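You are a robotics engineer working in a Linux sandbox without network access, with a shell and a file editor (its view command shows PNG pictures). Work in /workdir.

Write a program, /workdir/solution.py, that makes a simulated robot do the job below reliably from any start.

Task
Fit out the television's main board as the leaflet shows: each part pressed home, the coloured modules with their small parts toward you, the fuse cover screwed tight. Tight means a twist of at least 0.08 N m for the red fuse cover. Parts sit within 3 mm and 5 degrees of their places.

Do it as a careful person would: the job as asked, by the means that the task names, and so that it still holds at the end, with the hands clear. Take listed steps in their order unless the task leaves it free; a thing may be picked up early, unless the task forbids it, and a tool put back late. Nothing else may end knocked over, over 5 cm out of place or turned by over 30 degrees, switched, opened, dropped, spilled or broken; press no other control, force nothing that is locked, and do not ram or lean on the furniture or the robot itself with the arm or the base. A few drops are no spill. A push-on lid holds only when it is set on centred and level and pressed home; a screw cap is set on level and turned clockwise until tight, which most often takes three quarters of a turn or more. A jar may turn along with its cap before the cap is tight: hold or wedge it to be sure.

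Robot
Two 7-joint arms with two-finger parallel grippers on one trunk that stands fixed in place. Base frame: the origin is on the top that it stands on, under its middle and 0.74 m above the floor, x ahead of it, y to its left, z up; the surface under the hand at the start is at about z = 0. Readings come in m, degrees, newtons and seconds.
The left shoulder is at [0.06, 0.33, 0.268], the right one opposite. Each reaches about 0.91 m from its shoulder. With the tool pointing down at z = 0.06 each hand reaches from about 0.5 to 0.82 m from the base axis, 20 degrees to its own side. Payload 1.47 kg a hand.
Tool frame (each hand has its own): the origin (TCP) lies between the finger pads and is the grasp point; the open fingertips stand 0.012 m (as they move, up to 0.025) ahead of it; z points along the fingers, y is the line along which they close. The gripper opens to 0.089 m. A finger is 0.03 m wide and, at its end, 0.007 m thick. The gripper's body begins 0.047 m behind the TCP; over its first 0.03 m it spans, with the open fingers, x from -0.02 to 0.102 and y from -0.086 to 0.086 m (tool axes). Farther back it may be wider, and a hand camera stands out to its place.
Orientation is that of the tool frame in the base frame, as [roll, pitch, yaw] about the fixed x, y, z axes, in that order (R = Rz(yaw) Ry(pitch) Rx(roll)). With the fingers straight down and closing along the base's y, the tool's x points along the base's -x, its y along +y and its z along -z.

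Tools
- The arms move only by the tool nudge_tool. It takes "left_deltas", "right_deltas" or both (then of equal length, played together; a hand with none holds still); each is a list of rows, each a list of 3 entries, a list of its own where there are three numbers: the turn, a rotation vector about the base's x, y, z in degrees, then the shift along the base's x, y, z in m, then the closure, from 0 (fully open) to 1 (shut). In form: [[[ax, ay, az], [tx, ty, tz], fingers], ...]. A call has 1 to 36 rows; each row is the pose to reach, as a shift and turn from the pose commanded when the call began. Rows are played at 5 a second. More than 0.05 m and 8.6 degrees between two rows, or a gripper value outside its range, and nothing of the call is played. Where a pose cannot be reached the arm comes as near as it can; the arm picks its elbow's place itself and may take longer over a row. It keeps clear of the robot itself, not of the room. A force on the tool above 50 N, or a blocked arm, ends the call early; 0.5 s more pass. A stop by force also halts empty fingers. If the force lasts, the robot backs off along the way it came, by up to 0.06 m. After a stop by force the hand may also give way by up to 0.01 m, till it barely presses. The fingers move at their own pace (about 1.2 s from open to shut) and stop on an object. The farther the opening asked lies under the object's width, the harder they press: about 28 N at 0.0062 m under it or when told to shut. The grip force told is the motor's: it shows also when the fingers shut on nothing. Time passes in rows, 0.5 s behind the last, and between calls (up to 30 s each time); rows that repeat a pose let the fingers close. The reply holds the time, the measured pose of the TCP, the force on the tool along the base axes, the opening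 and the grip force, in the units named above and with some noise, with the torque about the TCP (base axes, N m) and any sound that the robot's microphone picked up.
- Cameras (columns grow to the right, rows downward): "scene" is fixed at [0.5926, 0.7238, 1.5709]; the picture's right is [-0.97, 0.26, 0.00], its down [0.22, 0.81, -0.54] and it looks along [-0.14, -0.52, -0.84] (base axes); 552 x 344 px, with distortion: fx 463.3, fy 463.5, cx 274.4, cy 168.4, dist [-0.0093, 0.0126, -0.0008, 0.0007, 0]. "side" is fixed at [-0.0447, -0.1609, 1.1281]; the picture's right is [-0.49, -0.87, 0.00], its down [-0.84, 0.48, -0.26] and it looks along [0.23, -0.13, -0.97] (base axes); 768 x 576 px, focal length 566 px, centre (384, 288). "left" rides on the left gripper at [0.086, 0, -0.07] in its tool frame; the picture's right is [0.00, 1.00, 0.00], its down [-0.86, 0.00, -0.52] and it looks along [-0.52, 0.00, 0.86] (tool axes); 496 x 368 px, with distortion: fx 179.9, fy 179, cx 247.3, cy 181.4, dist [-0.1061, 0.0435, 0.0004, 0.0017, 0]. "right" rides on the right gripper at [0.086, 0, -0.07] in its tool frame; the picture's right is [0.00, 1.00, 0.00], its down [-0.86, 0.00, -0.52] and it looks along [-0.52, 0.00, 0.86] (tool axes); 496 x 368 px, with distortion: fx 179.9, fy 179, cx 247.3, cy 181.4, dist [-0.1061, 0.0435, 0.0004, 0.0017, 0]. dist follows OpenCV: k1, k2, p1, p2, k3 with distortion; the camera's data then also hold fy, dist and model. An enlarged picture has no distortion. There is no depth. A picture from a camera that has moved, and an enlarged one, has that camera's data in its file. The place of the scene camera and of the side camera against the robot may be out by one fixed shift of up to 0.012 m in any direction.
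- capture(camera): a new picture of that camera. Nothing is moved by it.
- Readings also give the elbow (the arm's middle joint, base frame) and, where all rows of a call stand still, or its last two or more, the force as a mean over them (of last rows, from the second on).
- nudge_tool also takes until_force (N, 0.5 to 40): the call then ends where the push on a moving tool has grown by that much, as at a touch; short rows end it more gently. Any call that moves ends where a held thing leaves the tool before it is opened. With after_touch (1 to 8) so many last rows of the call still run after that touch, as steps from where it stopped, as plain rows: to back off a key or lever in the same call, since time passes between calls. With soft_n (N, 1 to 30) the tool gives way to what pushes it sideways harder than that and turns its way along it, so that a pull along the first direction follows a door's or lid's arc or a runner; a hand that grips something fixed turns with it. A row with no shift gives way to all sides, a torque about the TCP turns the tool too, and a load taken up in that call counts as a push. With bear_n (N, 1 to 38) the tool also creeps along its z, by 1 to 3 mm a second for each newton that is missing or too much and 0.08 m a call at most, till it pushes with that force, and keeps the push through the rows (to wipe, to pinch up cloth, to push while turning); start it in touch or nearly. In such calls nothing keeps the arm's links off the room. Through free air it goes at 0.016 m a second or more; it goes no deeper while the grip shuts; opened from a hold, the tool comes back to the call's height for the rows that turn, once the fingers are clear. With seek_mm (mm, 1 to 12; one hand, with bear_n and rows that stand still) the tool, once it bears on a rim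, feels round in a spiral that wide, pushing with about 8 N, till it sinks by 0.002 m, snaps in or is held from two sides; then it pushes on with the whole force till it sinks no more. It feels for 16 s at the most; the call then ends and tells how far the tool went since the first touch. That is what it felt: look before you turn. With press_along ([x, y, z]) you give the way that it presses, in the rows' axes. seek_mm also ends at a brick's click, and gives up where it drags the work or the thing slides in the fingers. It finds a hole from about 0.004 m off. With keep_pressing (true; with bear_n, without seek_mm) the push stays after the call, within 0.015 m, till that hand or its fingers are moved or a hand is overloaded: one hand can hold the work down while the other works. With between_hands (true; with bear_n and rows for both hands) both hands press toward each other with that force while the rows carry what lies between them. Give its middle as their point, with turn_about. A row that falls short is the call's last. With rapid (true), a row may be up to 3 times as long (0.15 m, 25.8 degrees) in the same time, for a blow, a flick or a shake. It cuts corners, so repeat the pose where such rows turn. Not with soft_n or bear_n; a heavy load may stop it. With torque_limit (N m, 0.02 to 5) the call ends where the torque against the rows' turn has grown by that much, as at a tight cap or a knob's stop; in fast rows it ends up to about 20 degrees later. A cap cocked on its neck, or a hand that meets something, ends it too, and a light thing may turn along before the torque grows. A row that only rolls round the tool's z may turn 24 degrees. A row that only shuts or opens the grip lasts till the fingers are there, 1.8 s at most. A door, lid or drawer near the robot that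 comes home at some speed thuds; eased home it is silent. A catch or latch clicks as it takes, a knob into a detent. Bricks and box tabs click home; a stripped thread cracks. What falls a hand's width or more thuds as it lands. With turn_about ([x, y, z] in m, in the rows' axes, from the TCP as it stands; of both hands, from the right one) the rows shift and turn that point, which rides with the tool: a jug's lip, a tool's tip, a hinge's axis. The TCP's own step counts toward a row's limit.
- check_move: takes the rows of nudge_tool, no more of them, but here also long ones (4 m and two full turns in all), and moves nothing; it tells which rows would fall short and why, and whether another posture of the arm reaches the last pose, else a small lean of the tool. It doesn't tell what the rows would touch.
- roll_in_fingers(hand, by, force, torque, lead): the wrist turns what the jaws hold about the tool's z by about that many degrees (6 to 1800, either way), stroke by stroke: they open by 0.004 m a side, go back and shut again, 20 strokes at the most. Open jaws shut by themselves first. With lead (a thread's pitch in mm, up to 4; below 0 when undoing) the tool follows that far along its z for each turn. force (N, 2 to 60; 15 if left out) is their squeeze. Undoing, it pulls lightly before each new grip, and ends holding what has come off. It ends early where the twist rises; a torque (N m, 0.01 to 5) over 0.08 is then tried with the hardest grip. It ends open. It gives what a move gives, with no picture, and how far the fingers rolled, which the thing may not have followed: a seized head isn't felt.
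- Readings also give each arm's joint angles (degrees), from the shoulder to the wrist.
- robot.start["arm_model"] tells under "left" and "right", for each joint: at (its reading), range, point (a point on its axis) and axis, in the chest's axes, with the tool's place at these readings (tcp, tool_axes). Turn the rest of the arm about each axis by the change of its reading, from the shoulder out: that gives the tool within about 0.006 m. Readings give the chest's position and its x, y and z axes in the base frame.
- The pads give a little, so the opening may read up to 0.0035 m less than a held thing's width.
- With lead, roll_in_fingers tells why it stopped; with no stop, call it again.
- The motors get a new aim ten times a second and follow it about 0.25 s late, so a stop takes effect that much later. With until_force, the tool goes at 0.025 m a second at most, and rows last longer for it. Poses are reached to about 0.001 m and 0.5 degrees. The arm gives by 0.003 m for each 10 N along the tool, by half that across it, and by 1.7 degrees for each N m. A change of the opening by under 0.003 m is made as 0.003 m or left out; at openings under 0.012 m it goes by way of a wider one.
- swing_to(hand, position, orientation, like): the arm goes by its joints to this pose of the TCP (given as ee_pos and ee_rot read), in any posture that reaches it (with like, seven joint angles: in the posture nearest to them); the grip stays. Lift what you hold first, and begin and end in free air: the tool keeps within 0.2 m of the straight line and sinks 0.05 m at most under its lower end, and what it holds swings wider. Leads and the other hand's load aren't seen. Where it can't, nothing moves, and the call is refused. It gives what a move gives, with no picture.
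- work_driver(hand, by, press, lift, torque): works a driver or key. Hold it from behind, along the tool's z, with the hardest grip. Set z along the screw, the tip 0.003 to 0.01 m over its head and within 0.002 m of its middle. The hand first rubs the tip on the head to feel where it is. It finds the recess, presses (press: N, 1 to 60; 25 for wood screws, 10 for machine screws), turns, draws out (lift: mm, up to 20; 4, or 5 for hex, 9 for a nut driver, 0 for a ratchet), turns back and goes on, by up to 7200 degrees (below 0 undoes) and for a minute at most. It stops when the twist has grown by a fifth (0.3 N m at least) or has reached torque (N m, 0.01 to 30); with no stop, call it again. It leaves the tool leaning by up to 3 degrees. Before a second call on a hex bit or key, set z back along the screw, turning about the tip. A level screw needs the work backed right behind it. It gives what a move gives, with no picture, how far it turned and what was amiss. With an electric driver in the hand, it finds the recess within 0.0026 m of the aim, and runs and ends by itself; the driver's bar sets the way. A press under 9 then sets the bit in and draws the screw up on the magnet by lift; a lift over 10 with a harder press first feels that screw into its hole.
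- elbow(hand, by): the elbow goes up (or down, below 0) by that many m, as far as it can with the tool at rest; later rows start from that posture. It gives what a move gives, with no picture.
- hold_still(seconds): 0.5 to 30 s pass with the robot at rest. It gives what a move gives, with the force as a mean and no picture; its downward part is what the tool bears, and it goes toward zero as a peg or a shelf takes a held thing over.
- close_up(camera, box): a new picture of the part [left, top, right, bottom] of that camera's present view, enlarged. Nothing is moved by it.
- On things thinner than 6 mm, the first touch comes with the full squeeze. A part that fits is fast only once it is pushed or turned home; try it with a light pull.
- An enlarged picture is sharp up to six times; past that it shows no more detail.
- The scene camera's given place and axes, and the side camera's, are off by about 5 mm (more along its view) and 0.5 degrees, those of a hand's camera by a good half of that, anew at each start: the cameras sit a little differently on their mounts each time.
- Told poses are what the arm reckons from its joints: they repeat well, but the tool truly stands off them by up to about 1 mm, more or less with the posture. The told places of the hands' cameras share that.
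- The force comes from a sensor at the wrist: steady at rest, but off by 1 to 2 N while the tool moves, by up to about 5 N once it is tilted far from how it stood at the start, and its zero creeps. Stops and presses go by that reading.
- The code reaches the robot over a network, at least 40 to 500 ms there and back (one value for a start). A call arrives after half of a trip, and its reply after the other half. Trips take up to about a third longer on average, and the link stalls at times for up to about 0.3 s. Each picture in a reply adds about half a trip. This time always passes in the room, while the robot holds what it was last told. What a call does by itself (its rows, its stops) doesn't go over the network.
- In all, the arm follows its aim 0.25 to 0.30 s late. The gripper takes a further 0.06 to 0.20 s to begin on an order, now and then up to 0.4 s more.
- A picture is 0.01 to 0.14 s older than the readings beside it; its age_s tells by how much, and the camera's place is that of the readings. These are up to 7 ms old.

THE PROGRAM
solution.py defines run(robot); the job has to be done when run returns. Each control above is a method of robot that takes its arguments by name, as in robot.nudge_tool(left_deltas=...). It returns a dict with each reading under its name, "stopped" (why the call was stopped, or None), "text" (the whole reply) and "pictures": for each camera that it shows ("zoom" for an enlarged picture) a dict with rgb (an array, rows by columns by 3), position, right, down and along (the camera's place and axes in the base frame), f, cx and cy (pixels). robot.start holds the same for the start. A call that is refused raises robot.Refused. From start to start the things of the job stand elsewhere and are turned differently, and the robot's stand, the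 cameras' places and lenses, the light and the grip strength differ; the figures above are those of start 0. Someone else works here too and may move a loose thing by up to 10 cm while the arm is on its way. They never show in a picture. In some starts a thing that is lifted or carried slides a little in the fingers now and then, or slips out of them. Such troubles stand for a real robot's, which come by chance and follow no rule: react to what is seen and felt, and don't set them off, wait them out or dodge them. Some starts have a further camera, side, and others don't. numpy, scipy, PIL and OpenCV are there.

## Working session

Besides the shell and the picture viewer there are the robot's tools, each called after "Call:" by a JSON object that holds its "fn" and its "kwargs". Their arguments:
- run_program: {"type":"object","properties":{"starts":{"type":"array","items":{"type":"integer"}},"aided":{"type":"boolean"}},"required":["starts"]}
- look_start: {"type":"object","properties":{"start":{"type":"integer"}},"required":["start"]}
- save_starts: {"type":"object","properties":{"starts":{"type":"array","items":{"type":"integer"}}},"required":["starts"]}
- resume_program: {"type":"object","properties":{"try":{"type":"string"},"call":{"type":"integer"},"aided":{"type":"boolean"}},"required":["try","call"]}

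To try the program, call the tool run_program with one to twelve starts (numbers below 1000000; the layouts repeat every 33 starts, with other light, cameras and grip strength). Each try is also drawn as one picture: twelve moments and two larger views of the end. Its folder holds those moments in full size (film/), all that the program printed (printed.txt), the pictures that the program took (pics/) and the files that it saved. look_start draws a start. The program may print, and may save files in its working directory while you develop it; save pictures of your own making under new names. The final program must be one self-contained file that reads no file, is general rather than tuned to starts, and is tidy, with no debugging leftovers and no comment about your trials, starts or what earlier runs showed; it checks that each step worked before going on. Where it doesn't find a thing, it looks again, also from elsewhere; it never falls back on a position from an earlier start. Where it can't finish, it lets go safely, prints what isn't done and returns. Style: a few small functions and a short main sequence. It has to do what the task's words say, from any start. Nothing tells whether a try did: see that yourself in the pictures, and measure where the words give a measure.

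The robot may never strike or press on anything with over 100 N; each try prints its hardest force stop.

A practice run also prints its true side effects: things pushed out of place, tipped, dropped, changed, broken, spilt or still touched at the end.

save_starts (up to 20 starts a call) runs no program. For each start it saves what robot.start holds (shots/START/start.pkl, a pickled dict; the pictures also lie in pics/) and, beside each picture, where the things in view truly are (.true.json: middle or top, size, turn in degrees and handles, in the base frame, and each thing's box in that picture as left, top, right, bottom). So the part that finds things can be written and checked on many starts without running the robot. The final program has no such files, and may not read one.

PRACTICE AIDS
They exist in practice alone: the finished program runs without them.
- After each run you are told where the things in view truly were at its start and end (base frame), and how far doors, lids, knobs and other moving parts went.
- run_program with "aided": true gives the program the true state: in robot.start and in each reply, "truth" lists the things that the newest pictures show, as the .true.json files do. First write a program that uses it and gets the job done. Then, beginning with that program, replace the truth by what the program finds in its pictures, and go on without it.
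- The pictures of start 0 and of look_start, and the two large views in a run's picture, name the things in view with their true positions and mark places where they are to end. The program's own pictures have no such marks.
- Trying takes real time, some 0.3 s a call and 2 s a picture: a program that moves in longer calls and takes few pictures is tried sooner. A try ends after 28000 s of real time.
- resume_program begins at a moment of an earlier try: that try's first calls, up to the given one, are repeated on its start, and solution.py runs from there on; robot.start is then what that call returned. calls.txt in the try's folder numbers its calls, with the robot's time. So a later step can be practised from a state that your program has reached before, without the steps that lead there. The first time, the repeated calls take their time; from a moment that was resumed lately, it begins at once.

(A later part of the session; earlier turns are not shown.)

View /workdir/dev/m.png

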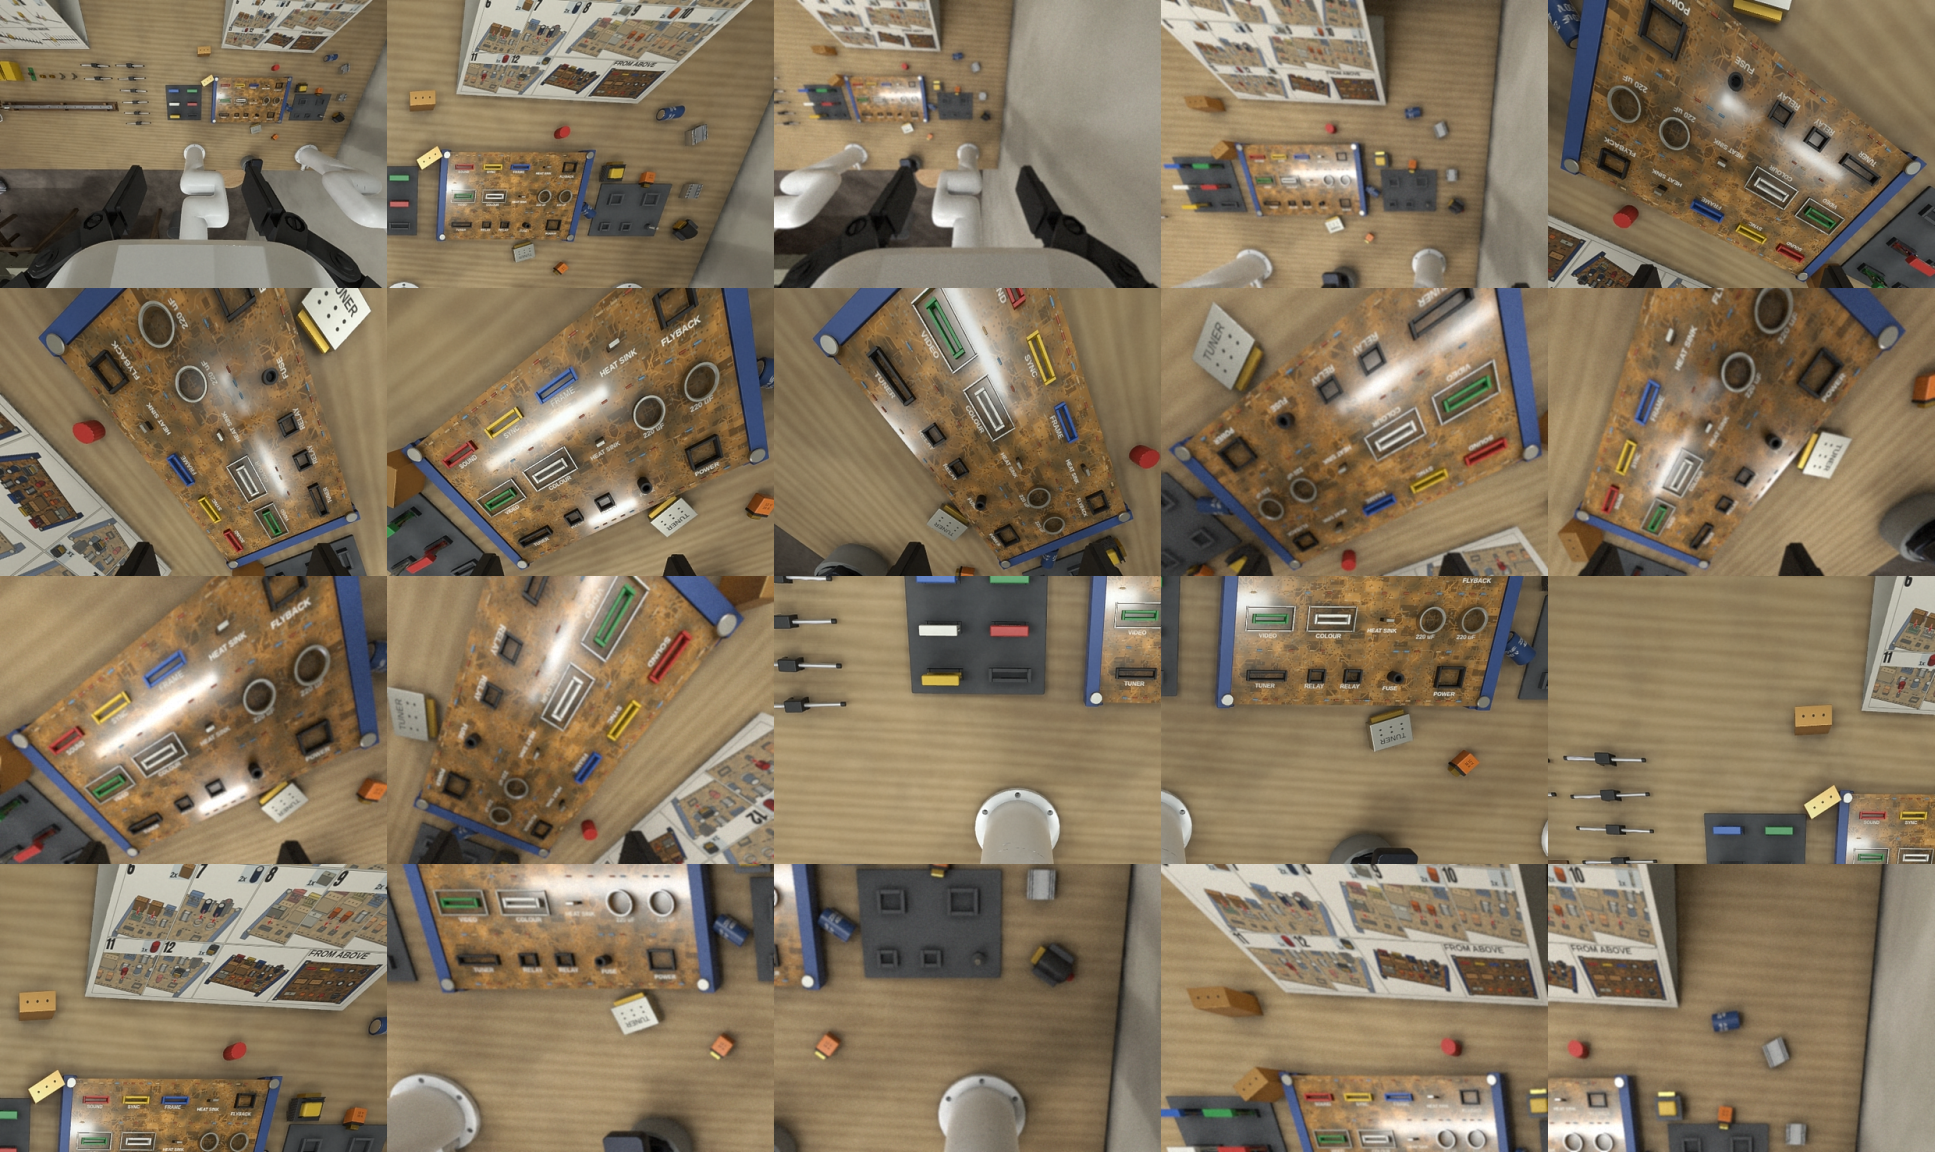

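```bash
cd /workdir && ls -la . src dev && wc -l src/*.py && cat src/00_head.py src/10_geometry.py src/15_models.py
```

```text
.:
total 72
drwxr-xr-x  8 agent agent  4096 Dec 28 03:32 .
drwxr-xr-x 22 root  root   4096 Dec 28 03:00 ..
drwxr-xr-x  2 agent agent  4096 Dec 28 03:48 dev
drwxr-xr-x  2 agent agent  4096 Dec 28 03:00 pics
drwxr-xr-x 24 agent agent  4096 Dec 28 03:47 runs
drwxr-xr-x 35 agent agent  4096 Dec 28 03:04 shots
-rw-r--r--  1 agent agent 37341 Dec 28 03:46 solution.py
drwxr-xr-x  2 agent agent  4096 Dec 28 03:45 src
drwxr-xr-x  3 agent agent  4096 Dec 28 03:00 start0

dev:
total 88752
drwxr-xr-x 2 agent agent     4096 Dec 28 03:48 .
drwxr-xr-x 8 agent agent     4096 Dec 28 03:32 ..
-rw-r--r-- 1 agent agent     3287 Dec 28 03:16 ba.py
-rw-r--r-- 1 agent agent     2573 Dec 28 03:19 ba2.py
-rw-r--r-- 1 agent agent 28889072 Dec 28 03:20 boardviews.pkl
-rw-r--r-- 1 agent agent      239 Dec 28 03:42 build.py
-rw-r--r-- 1 agent agent     1553 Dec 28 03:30 caps.py
-rw-r--r-- 1 agent agent 56356709 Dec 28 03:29 carve.pkl
-rw-r--r-- 1 agent agent     2626 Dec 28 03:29 carve.py
-rw-r--r-- 1 agent agent     3999 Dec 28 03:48 core.py
-rw-r--r-- 1 agent agent     2056 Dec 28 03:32 fit_board.py
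-rw-r--r-- 1 agent agent     3374 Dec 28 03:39 fit_parts.py
-rw-r--r-- 1 agent agent    99645 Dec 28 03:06 layouts.png
-rw-r--r-- 1 agent agent      872 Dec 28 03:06 layouts.py
-rw-r--r-- 1 agent agent     3181 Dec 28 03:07 lib0.py
-rw-r--r-- 1 agent agent  3631369 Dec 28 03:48 m.png
-rw-r--r-- 1 agent agent  1772610 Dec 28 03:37 m2.png
-rw-r--r-- 1 agent agent     1216 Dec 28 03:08 mont.py
-rw-r--r-- 1 agent agent     1413 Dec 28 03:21 ortho.py
-rw-r--r-- 1 agent agent     1427 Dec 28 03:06 plot_layouts.py
-rw-r--r-- 1 agent agent      796 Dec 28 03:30 room.py
-rw-r--r-- 1 agent agent      730 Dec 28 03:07 s1.py
-rw-r--r-- 1 agent agent     1055 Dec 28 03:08 s2.py
-rw-r--r-- 1 agent agent     1208 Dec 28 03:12 s3.py
-rw-r--r-- 1 agent agent     1278 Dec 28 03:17 s4.py
-rw-r--r-- 1 agent agent     1447 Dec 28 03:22 s5.py
-rw-r--r-- 1 agent agent     2434 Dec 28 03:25 s6.py
-rw-r--r-- 1 agent agent     3463 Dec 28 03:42 s7.py
-rw-r--r-- 1 agent agent     3225 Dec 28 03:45 s8.py
-rw-r--r-- 1 agent agent     1056 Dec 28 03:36 t1.py
-rw-r--r-- 1 agent agent     1709 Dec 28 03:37 t2.py
-rw-r--r-- 1 agent agent     1241 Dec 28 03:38 t3.py
-rw-r--r-- 1 agent agent      756 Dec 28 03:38 t4.py
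-rw-r--r-- 1 agent agent      993 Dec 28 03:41 t5.py
-rw-r--r-- 1 agent agent      183 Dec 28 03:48 t6.py

src:
total 60
drwxr-xr-x 2 agent agent 4096 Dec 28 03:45 .
drwxr-xr-x 8 agent agent 4096 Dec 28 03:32 ..
-rw-r--r-- 1 agent agent  283 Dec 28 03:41 00_head.py
-rw-r--r-- 1 agent agent 5296 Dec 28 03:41 10_geometry.py
-rw-r--r-- 1 agent agent 4937 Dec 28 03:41 15_models.py
-rw-r--r-- 1 agent agent 5462 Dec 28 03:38 20_arm.py
-rw-r--r-- 1 agent agent 5886 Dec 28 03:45 25_clearance.py
-rw-r--r-- 1 agent agent 5097 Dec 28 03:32 30_vision.py
-rw-r--r-- 1 agent agent 4070 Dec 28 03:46 40_motion.py
-rw-r--r-- 1 agent agent 3069 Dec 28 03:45 50_cell.py
    9 src/00_head.py
  122 src/10_geometry.py
   79 src/15_models.py
  101 src/20_arm.py
  112 src/25_clearance.py
   96 src/30_vision.py
   77 src/40_motion.py
   65 src/50_cell.py
  661 total
"""Fit out the television's main board in the leaflet's order."""
import itertools
from dataclasses import dataclass, field

import cv2
import numpy as np
from scipy.optimize import least_squares
from scipy.sparse.csgraph import dijkstra
from scipy.spatial.transform import Rotation
# ---------------------------------------------------------------- poses and solids

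MM = 0.001
X, Y, Z = np.eye(3)


def unit(v):
    return v / np.maximum(np.linalg.norm(v, axis=-1, keepdims=True), 1e-12)


def pose(at=(0, 0, 0), axes=np.eye(3)):
    out = np.eye(4)
    out[:3, :3], out[:3, 3] = axes, at
    return out


def turn(axis, degrees):
    return pose(axes=Rotation.from_rotvec(np.radians(degrees) * np.asarray(axis)).as_matrix())


def inverse(T):
    return pose(-T[:3, :3].T @ T[:3, 3], T[:3, :3].T)


def apply(T, points):
    return np.asarray(points) @ T[:3, :3].T + T[:3, 3]


def displaced(T, step):
    """T shifted by step[:3] and turned about its own origin by the rotation vector step[3:], in outer axes."""
    return pose(T[:3, 3] + step[:3], Rotation.from_rotvec(step[3:]).as_matrix() @ T[:3, :3])


def step_between(A, B):
    return np.r_[B[:3, 3] - A[:3, 3], Rotation.from_matrix(B[:3, :3] @ A[:3, :3].T).as_rotvec()]


def spread(shift_mm, degrees):
    """How far a pose may be out: three shifts and three turns."""
    return np.r_[np.ones(3) * shift_mm * MM, np.radians(np.ones(3) * degrees)]


class Solid:
    """A convex body between two polygons (mm), with its faces for ray casting and its edges for matching."""

    def __init__(self, colour, low, high, bevel=0.0, smooth=False):
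        self.colour, self.bevel, self.smooth = colour, bevel * MM, smooth
        low, high = np.array(low, float) * MM, np.array(high, float) * MM
        self.corners = np.vstack([low, high])
        self.middle = (self.corners.min(0) + self.corners.max(0)) / 2
        self.half = np.ptp(self.corners, axis=0) / 2
        n = len(low)
        sides = unit(np.cross(np.roll(low, -1, 0) - low, high - low))
        lid = unit(np.cross(low[1] - low[0], low[2] - low[1]))
        self.normals = np.vstack([sides, -lid, lid])
        self.offsets = (self.normals * np.vstack([low, low[0], high[0]])).sum(1)
        rows = []
        for i in range(n):
            j = (i + 1) % n
            for a, b, face, soft in ((low[i], low[j], -lid, 0), (high[i], high[j], lid, 0),
                                     (low[i], high[i], sides[i - 1], smooth)):
                count = int(np.clip(np.round(np.linalg.norm(b - a) / (2 * MM)), smooth, 30))
                rows += [np.r_[a + (b - a) * (k + 0.5) / count, unit(b - a), sides[i], face, soft]
                         for k in range(count)]
        self.edges = np.array(rows)

    def shifted(self, by):
        return Solid(self.colour, *np.split(self.corners / MM + by, 2), self.bevel / MM, self.smooth)

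    def depth(self, eye, rays):
        """Where each ray enters, in units of its length; inf for a miss."""
        slope = rays @ self.normals.T
        reach = (self.offsets - self.normals @ eye) / np.where(np.abs(slope) < 1e-12, 1e-12, slope)
        enter = np.where(slope <= -1e-12, reach, -np.inf).max(1)
        leave = np.where(slope > -1e-12, reach, np.inf).min(1)
        return np.where((enter <= leave) & (enter > 0), enter, np.inf)

    def outline(self, eye):
        """Points and directions of the edges that face the eye, and which of them are contours."""
        point, along, one, other, soft = np.split(self.edges, [3, 6, 9, 12], axis=1)
        faces = [((eye - point) * normal).sum(1) > 0 for normal in (one, other)]
        contour = faces[0] != faces[1]
        keep = contour | (faces[0] & (soft[:, 0] == 0))
        outward = unit(np.cross(along, eye - point))
        outward *= np.sign((outward * (one + other)).sum(1, keepdims=True))
        outward = np.where(contour[:, None], outward, unit(one + other))
        core = (one + other) / (1 + (one * other).sum(1, keepdims=True))
        return point[keep], (self.bevel * (outward - core))[keep], along[keep], contour[keep]


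def span(extent):
    return (-extent / 2, extent / 2) if np.isscalar(extent) else extent


def block(colour, x, y, z, at=(0, 0), bevel=0.0):
    """A box; each extent is a range, or a size about the middle."""
    (x0, x1), (y0, y1) = np.add(span(x), at[0]), np.add(span(y), at[1])
    low, high = ([(x0, y0, h), (x1, y0, h), (x1, y1, h), (x0, y1, h)] for h in span(z))
    return Solid(colour, low, high, bevel)


def drum(colour, diameter, z, at=(0, 0), bevel=0.0, top=None):
    """An upright cylinder, or a cone that narrows to the diameter top."""
    angles = np.arange(24) * np.pi / 12
    circle = np.c_[np.cos(angles), np.sin(angles)] * 1.004 / 2
    low, high = (np.c_[circle * d + at, np.full(24, h)] for d, h in zip((diameter, top or diameter), z))
    return Solid(colour, low, high, bevel, smooth=True)


def cast(bodies, eye, rays):
    """Depth and colour of the first solid on each ray; bodies are (solids, pose) pairs."""
    depth, colour = np.full(len(rays), np.inf), np.full(len(rays), -1)
    lengths = np.linalg.norm(rays, axis=1)
    for solids, T in bodies:
        start, ways = apply(inverse(T), eye), rays @ T[:3, :3]
        for solid in solids:
            to = solid.middle - start
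            near = np.flatnonzero(to @ to - (ways @ to / lengths) ** 2 <= solid.half @ solid.half)
            found = solid.depth(start, ways[near])
            first = found < depth[near]
            depth[near[first]], colour[near[first]] = found[first], solid.colour
    return depth, colour
# ---------------------------------------------------------------- the parts and the bench, in mm
# A part's frame lies in the middle of its foot: x across its thickness, y along its width, z up.

WOOD, SLATE, CIRCUIT, PAPER, BLACK, METAL, WHITE, RED, ORANGE, COPPER, YELLOW, GREEN, BLUE, UNKNOWN = range(14)


@dataclass(eq=False)
class Kind:
    name: str
    solids: list
    socket: list
    seat: float = 29.0          # height of its foot once home
    mouth: float = 37.0         # height of its foot where it meets the socket
    round: bool = False

    def __post_init__(self):
        self.height = np.vstack([s.corners for s in self.solids])[:, 2].max()
        self.middle = Z * self.height / 2
        self.half = np.abs(np.vstack([s.corners for s in self.solids]) - self.middle).max(0)


def collar(colour, x, y, wall=2.4, top=37):
    """A socket's frame; the hollow is drawn as a thin lid."""
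    return [block(colour, x, y, (29, top)), block(UNKNOWN, x - 2 * wall, y - 2 * wall, (top, top + 0.02))]


def ring(colour, outer, inner, top):
    return [drum(colour, outer, (29, top)), drum(UNKNOWN, inner, (top, top + 0.02))]


def module(name, colour):
    return Kind(f"{name} module", [block(colour, 12, 46, (38, 49), bevel=1.2), block(colour, 1.6, 40, (9, 38)),
                                   block(colour, 5, 38, (0, 9), bevel=0.8)], collar(colour, 11.3, 43.8))


MODULES = {name: module(name, colour) for name, colour in
           dict(blue=BLUE, yellow=YELLOW, red=RED, white=WHITE, green=GREEN).items()}
FLYBACK = Kind("flyback transformer",
               [drum(BLACK, 31.4, (6.5, 51), bevel=2), drum(RED, 12, (51, 60), bevel=1.5),
                block(YELLOW, 17, 23, (0, 6.5), bevel=0.8),
                *(block(BLACK, 10, 10, (10, 46), at=(0, y), bevel=1.2) for y in (-18, 18))],
               collar(BLACK, 23.6, 29.6))
SINK = Kind("heat sink", [block(METAL, 9, 18, (0, 34)), block(METAL, 3, 31, (0, 34)),
                          *(block(METAL, 18, 1.2, (0, 34), at=(0, y)) for y in (-15.4, -12.2, -9, 9, 12.2, 15.4))],
            [block(BLACK, 4.3, 10, (29, 48))], mouth=48)
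CAN = Kind("shield can", [block(COPPER, 25, 55, (0, 55), bevel=0.3)], collar(METAL, 30, 60, wall=1.2, top=35), mouth=35)
CAPACITOR = Kind("capacitor", [drum(BLUE, 24.5, (0, 41.8), bevel=1), drum(METAL, 19, (41.8, 42))],
                 ring(BLACK, 31.9, 25.4, 39), mouth=39, round=True)
TUNER = Kind("tuner", [block(METAL, 18, 54, (7, 47), bevel=0.5), block(YELLOW, 7.5, 45.5, (0, 7), bevel=0.8)],
             collar(BLACK, 13.6, 51.7))
RELAY = Kind("relay", [block(ORANGE, 17.6, 21.6, (11.5, 35), bevel=1.2), block(BLACK, 18, 22, (7, 11.5), bevel=0.5),
                       block(YELLOW, 11.5, 14.5, (0, 7), bevel=0.8)], collar(BLACK, 17.7, 21.4))
FUSE = Kind("fuse", [drum(METAL, 6.1, (0, 32), bevel=0.5)], ring(BLACK, 13.9, 6.7, 48), mouth=48, round=True)
COVER = Kind("fuse cover", [drum(RED, 23.5, (0, 25))], [], seat=38, mouth=48, round=True)
POWER = Kind("power transformer",
             [block(BLACK, 16, 44, (8, 45)), block(YELLOW, 35, 28.6, (14.7, 36), bevel=3),
              block(YELLOW, 20.5, 26.5, (0, 6.5), bevel=0.8),
              *(block(BLACK, 36, 31, z) for z in ((6.5, 8), (13, 14.7), (36, 37.7)))], collar(BLACK, 27.7, 33.7))

# The leaflet's steps, with each socket's place from the middle of the board.
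STEPS = [(MODULES["blue"], (72.6, -8.8)), (MODULES["yellow"], (72.6, 58.4)), (MODULES["red"], (72.6, 125.5)),
         (FLYBACK, (72.7, -127.9)), (SINK, (72.6, -69.7)), (SINK, (5.6, -21.9)),
         (MODULES["white"], (5.5, 45.1)), (MODULES["green"], (5.4, 122.2)), (CAN, (5.5, 45.1)), (CAN, (5.4, 122.2)),
         (CAPACITOR, (5.6, -78.0)), (CAPACITOR, (5.6, -131.4)), (TUNER, (-65.6, 120.1)),
         (RELAY, (-65.5, 54.9)), (RELAY, (-65.5, 7.9)), (FUSE, (-65.5, -45.2)), (COVER, (-65.5, -45.2)),
         (POWER, (-65.4, -118.3))]
NESTS = {MODULES["red"]: (-13, 282), MODULES["green"]: (47, 282), MODULES["white"]: (-13, 368),
         MODULES["blue"]: (47, 368), MODULES["yellow"]: (-73, 368), TUNER: (-73, 282), FUSE: (-73, -385)}
TRAY_TOP = 6 * MM

BOARD = [block(CIRCUIT, 204, 330, (27, 29)), *(block(BLUE, 214, 19, (0, 32), at=(0, y)) for y in (-169.5, 169.5)),
         *(drum(METAL, 16, (32, 35), at=(x, y), bevel=0.6) for x in (-98, 98) for y in (-169, 169)),
         *(solid.shifted((*at, 0)) for kind, at in STEPS for solid in kind.socket)]
TRAYS = [block(SLATE, (-100, 75), (235, 417), (0, 6)), block(SLATE, (-100, 37), (-415, -235), (0, 6))]
TABLE = [block(WOOD, (-415, 435), (-575, 1500), (-40, 0))]
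SURROUNDS = [block(UNKNOWN, (430, 600), (-700, 1500), (0, 1500)), block(UNKNOWN, (-900, 600), (-700, -570), (0, 1500)),
             block(UNKNOWN, (-135, 180), (495, 1200), (0, 35)), block(UNKNOWN, (140, 435), (650, 1300), (0, 300))]
LEAFLET = [block(PAPER, (0, 160), 424, (0, 302))]       # with its stand, in a frame that leans as it does
LEAFLET_LEAN = turn(Y, 25)
```

```bash
cd /workdir && cat src/20_arm.py src/25_clearance.py
```

```text
# ---------------------------------------------------------------- the arms' geometry
# Joint angles are in degrees and in the right arm's sense; lengths are those of an arm stretched upward.

SHOULDER = {"left": np.array([0.06, 0.33, 0.268]), "right": np.array([0.06, -0.33, 0.268])}
SENSE = {"left": np.array([-1, 1, -1, 1, -1, 1, -1]), "right": np.ones(7)}
ELBOW, WRIST = np.array([0.0525, 0, 0.293]), np.array([-0.025, 0, 0.6355])
TOOL = pose([-0.101, 0, 0.8824], np.diag([-1, -1, 1]))
PIVOTS = np.array([0 * Z, 0 * Z, 0 * Z, ELBOW, WRIST, WRIST, TOOL[:3, 3]])
LOWEST, HIGHEST = np.array([-175, -116, -175, -3, -175, -95, -175]), np.array([175, 118, 175, 181, 175, 178, 175])
DOWN = pose(axes=np.diag([-1, 1, -1]))
CAMERA = pose([0.086, 0, -0.07], np.array([[0, 1, 0], [-0.8555, 0, -0.5178], [-0.5178, 0, 0.8555]]).T)
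WIDEST = 88.9 * MM


def beads(a, b, radius):
    """Balls (centre and radius) that fill a capsule given in mm."""
    count = 1 + int(np.ceil(np.linalg.norm(np.subtract(b, a)) / (0.8 * radius)))
    return np.c_[np.linspace(a, b, count), np.full(count, radius)] * MM


LIMBS = [(0, beads((0, 0, -240), (0, 0, -110), 50)), (1, beads((0, 0, -70), (0, 0, 5), 52)),
         (2, beads((0, 65, 0), (0, 65, 110), 50)), (2, beads((0, 0, 130), (0, 0, 200), 48)),
         (3, beads((15, 0, 230), (52, 0, 293), 48)), (4, beads((52, -60, 293), (-25, -50, 390), 46)),
         (4, beads((-25, 0, 400), (-25, 0, 470), 43)), (5, beads((-25, -30, 500), (-25, -60, 530), 33)),
         (5, beads((-25, -68, 560), (-25, -85, 635), 35)), (6, beads((-25, -55, 635), (-25, 0, 635), 43)),
         (6, beads((-101, 0, 615), (-101, 0, 700), 42))]
LINK_BALLS = np.vstack([balls for _, balls in LIMBS])
LINK_OF = np.concatenate([[link] * len(balls) for link, balls in LIMBS])
BODY_BALLS = np.vstack([beads((0, -14, -105), (0, 14, -105), 38), beads((0, 0, -150), (0, 0, -130), 42),
                        beads((0, -24, -67), (0, 24, -67), 20), beads((-43, 0, -92), (-43, 0, -106), 19),
                        beads((45, 0, -110), (75, 0, -95), 14), beads((89, -4, -74), (89, 4, -74), 22)])


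def tip_ahead(opening):
    """How far the fingertips stand ahead of the TCP."""
    return np.sqrt(0.055 ** 2 - (opening / 2 - 0.009) ** 2) - 0.0299


def finger_balls(opening):
    """Points on both fingers and balls round their knuckles, in the tool frame."""
    inner, tip = opening / 2 / MM, tip_ahead(opening) / MM
    skin = [(x, y, tip - back, 0) for back in (0, 5, 10, 16, 23, 31, 40, 50) for x in (-15.5, -8, 0, 8, 15.5)
            for y in (inner, inner + 7 + 0.44 * back)]
    finger = np.vstack([np.array(skin) * MM, beads((0, inner + 22, tip - 64), (0, 42, -90), 20)])
    return np.vstack([finger, finger * [1, -1, 1, 1]])


def moved(T, balls):
    return np.c_[apply(T, balls[:, :3]), balls[:, 3]]


def spin(axis, degrees):
    cross = np.cross(np.eye(3), axis)
    angle = np.radians(degrees)[..., None, None]
    return np.eye(3) + np.sin(angle) * cross + (1 - np.cos(angle)) * (cross @ cross)


def links(side, joints):
    """How each link is displaced from the stretched arm, for rows of joint angles."""
    out = np.tile(pose(SHOULDER[side]), (len(joints), 8, 1, 1))
    for j, pivot in enumerate(PIVOTS):
        R, before = spin(Y if j % 2 else Z, joints[:, j]), out[:, j, :3, :3]
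        out[:, j + 1, :3, :3] = before @ R
        out[:, j + 1, :3, 3] = out[:, j, :3, 3] + (before @ (pivot - R @ pivot)[..., None])[..., 0]
    return out


def tool_pose(side, joints):
    return links(side, joints[None])[0, 7] @ TOOL


def arm_balls(side, joints, hand):
    """Centres of the links' balls and then of the hand's (given in the tool frame), for rows of joint angles."""
    local = np.vstack([LINK_BALLS[:, :3] * [1, SENSE[side][0], 1], apply(TOOL, hand[:, :3])])
    frames = links(side, joints)[:, np.r_[LINK_OF, np.full(len(hand), 7)], :3]
    return np.einsum("nbij,bj->nbi", frames[..., :3], local) + frames[..., 3]


def postures(side, T):
    """Joint angles that reach the tool pose T: a row for each branch and angle of the last joint, NaN if none."""
    q7 = np.repeat(np.arange(-168.0, 169, 4), 2)
    R6 = T[:3, :3] @ TOOL[:3, :3].T @ spin(Z, -q7)
    seen = (SHOULDER[side] - T[:3, 3]) @ R6 - (WRIST - TOOL[:3, 3])
    forearm = WRIST - ELBOW
    with np.errstate(invalid="ignore"):
        bend = np.arccos(((seen ** 2).sum(1) - ELBOW @ ELBOW - forearm @ forearm)
                         / (2 * np.linalg.norm(ELBOW) * np.linalg.norm(forearm)))
        q4 = np.degrees(bend + np.arctan2(*ELBOW[::2]) - np.arctan2(*forearm[::2]))
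        wanted = -spin(Y, -q4) @ ELBOW - forearm
        q6 = np.degrees(np.resize([1, -1], len(q7)) * np.arccos(wanted[:, 2] / np.hypot(seen[:, 0], seen[:, 2]))
                        - np.arctan2(seen[:, 0], seen[:, 2]))
    tipped = (spin(Y, q6) @ seen[..., None])[..., 0]
    q5 = np.degrees(np.arctan2(0, wanted[:, 0]) - np.arctan2(tipped[:, 1], tipped[:, 0]))
    R3 = R6 @ (spin(Y, q4) @ spin(Z, q5) @ spin(Y, q6)).transpose(0, 2, 1)
    shoulder = np.degrees(np.c_[np.arctan2(R3[:, 1, 2], R3[:, 0, 2]), np.arccos(np.clip(R3[:, 2, 2], -1, 1)),
                                np.arctan2(R3[:, 2, 1], -R3[:, 2, 0])])
    rest = np.c_[q4, q5, q6, q7]
    joints = np.vstack([np.c_[shoulder, rest], np.c_[shoulder * [1, -1, 1] + [180, 0, 180], rest]])
    joints = (joints + 180) % 360 - 180
    joints[~((joints > LOWEST + 4) & (joints < HIGHEST - 4)).all(1)] = np.nan
    return joints
# ---------------------------------------------------------------- keeping clear

FAR, SAFE, LINK_MARGIN = 40 * MM, 12 * MM, 8 * MM
LEVER = np.radians([0.65, 0.65, 0.5, 0.55, 0.3, 0.28, 0.12])        # about how far a degree moves the hand
PARKED = np.array([0.0, -20, 0, 68, 0, 122, 0])
STAND = [drum(UNKNOWN, 100, (0, 78)), block(UNKNOWN, (-105, 78), 66, (72, 135)),
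         block(UNKNOWN, (-260, 20), 220, (780, 1300)),
         *(solid for y in (-330, 330) for solid in (drum(UNKNOWN, 128, (0, 12), at=(60, y)),
                                                    block(UNKNOWN, (-40, 60), 60, (0, 55), at=(0, y))))]
MAST = beads((-12, 0, 140), (-190, 0, 800), 32)


class Obstacles:
    """Boxes round the solids of (solids, pose) bodies, and balls."""

    def __init__(self, bodies, balls):
        boxes = [(T @ pose(solid.middle), solid.half, 0.0) for solids, T in bodies for solid in solids]
        boxes += [(pose(ball[:3]), np.zeros(3), ball[3]) for ball in balls]
        frames, self.half, self.radius = (np.array(column) for column in zip(*boxes))
        self.middle, self.axes = frames[:, :3, 3], frames[:, :3, :3]
        extent = (np.abs(self.axes) @ self.half[..., None])[..., 0] + self.radius[:, None] + FAR
        self.low, self.high = self.middle - extent, self.middle + extent

    def gaps(self, centres, radii):
        """The least clearance of each row of balls, FAR at most."""
        low, high = (centres - radii[:, None]).min(1), (centres + radii[:, None]).max(1)
        row, box = np.nonzero(((low[:, None] < self.high) & (high[:, None] > self.low)).all(2))
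        out = np.abs((centres[row] - self.middle[box, None]) @ self.axes[box]) - self.half[box, None]
        distance = np.linalg.norm(np.maximum(out, 0), axis=2) + np.minimum(out.max(2), 0)
        gaps = np.full(len(centres), FAR)
        np.minimum.at(gaps, row, (distance - radii).min(1) - self.radius[box])
        return gaps

    def hand_gaps(self, poses, hand):
        poses = np.asarray(poses)
        return self.gaps(hand[:, :3] @ poses[:, :3, :3].transpose(0, 2, 1) + poses[:, None, :3, 3], hand[:, 3])

    def link_gaps(self, side, joints, hand):
        """Clearance of the links from these obstacles, and of the links and the hand from one another."""
        hand = hand[(hand[:, 3] > 0) | (np.arange(len(hand)) % 9 == 0)]
        centres = arm_balls(side, joints, hand)
        radii, link = np.r_[LINK_BALLS[:, 3], hand[:, 3]], np.r_[LINK_OF, np.full(len(hand), 7)]
        a, b = np.nonzero((link - link[:, None] >= 3) | ((link == 7) & (link[:, None] == 5)))
        own = (np.linalg.norm(centres[:, a] - centres[:, b], axis=2) - radii[a] - radii[b]).min(1)
        limbs = (link >= 2) & (link < 7)
        return np.minimum(own, self.gaps(centres[:, limbs], radii[limbs] + LINK_MARGIN))

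    def arm_gaps(self, side, joints, hand):
        return np.minimum(self.link_gaps(side, joints, hand), self.hand_gaps(links(side, joints)[:, 7] @ TOOL, hand))


def hand_balls(opening, load=np.empty((0, 3))):
    """The gripper and the points of what it holds, in the tool frame."""
    return np.vstack([BODY_BALLS, finger_balls(opening), np.c_[load, np.zeros(len(load))]])


def stride(a, b):
    return np.linalg.norm((b - a) * LEVER, axis=-1)


def find_way(side, start, goal, hand, obstacles, rng, detour=False):
    """Postures to pass through from start to goal with straight moves of the joints, or None."""
    def gaps(joints):
        return obstacles.arm_gaps(side, joints, hand)

    def free(a, b):
        line = np.linspace(a, b, 3 + int(stride(a, b) / (12 * MM)))
        need = np.minimum(SAFE, np.minimum(*(gap - 2 * MM + 0.1 * stride(end, line) for end, gap in ends)))
        return all((gaps(line[part]) >= need[part]).all() for part in np.s_[::4, :])

    ends = list(zip((start, goal), gaps(np.array([start, goal]))))
    if not detour and free(start, goal):
        return [goal]
    for scatter in (20, 35, 55):
        share = rng.choice([0, 0.25, 0.5, 0.75, 1], (160, 1))
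        raised = rng.random((160, 1)) * scatter / 55
        nodes = (start + share * (goal - start)) * (1 - raised) + raised * PARKED
        nodes = np.clip(nodes + rng.normal(size=nodes.shape) * scatter * 0.6, LOWEST + 8, HIGHEST - 8)
        nodes = np.vstack([start, goal, nodes[gaps(nodes) > 2 * SAFE][:60]])
        length, checked = stride(nodes[:, None], nodes) + 0.1, set()
        length[:2, :2] = 0
        for _ in range(80):
            before = dijkstra(length, indices=1, return_predecessors=True)[1]
            way = [0]
            while way[-1] > 1 or len(way) == 1:
                way.append(before[way[-1]])
            if way[-1] < 0:
                break
            for a, b in zip(way, way[1:]):
                if (a, b) not in checked and not free(nodes[a], nodes[b]):
                    length[a, b] = length[b, a] = 0
                    break
                checked.add((a, b))
            else:
                return list(nodes[way[1:]])
    return None


def reachable(side, poses, hand, obstacles, near):
    """The best posture for moving straight through the tool poses: (cost, joints at the first), or None."""
    rows = np.array([postures(side, T) for T in poses])
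    rows = rows[:, stride(rows[:-1], rows[1:]).max(0, initial=0) + 0 * rows[0, :, 0] < 0.3]
    if not rows.size:
        return None
    gap = np.min([obstacles.link_gaps(side, joints, hand) for joints in rows], 0)
    slack = np.minimum(rows - LOWEST, HIGHEST - rows).min((0, 2))
    elbows = links(side, rows[-1])[:, 3, 2] @ np.r_[ELBOW, 1]
    cost = (0.5 * stride(near, rows[0]) + 15 * np.maximum(0.025 - gap, 0) + 0.02 * np.maximum(20 - slack, 0)
            + 2 * (0.56 - elbows) + 0.01 * np.maximum(45 - rows[:, :, 3].min(0), 0))
    cost[gap < 4 * MM] = np.inf
    best = cost.argmin()
    return (cost[best], rows[0, best]) if cost[best] < np.inf else None
```

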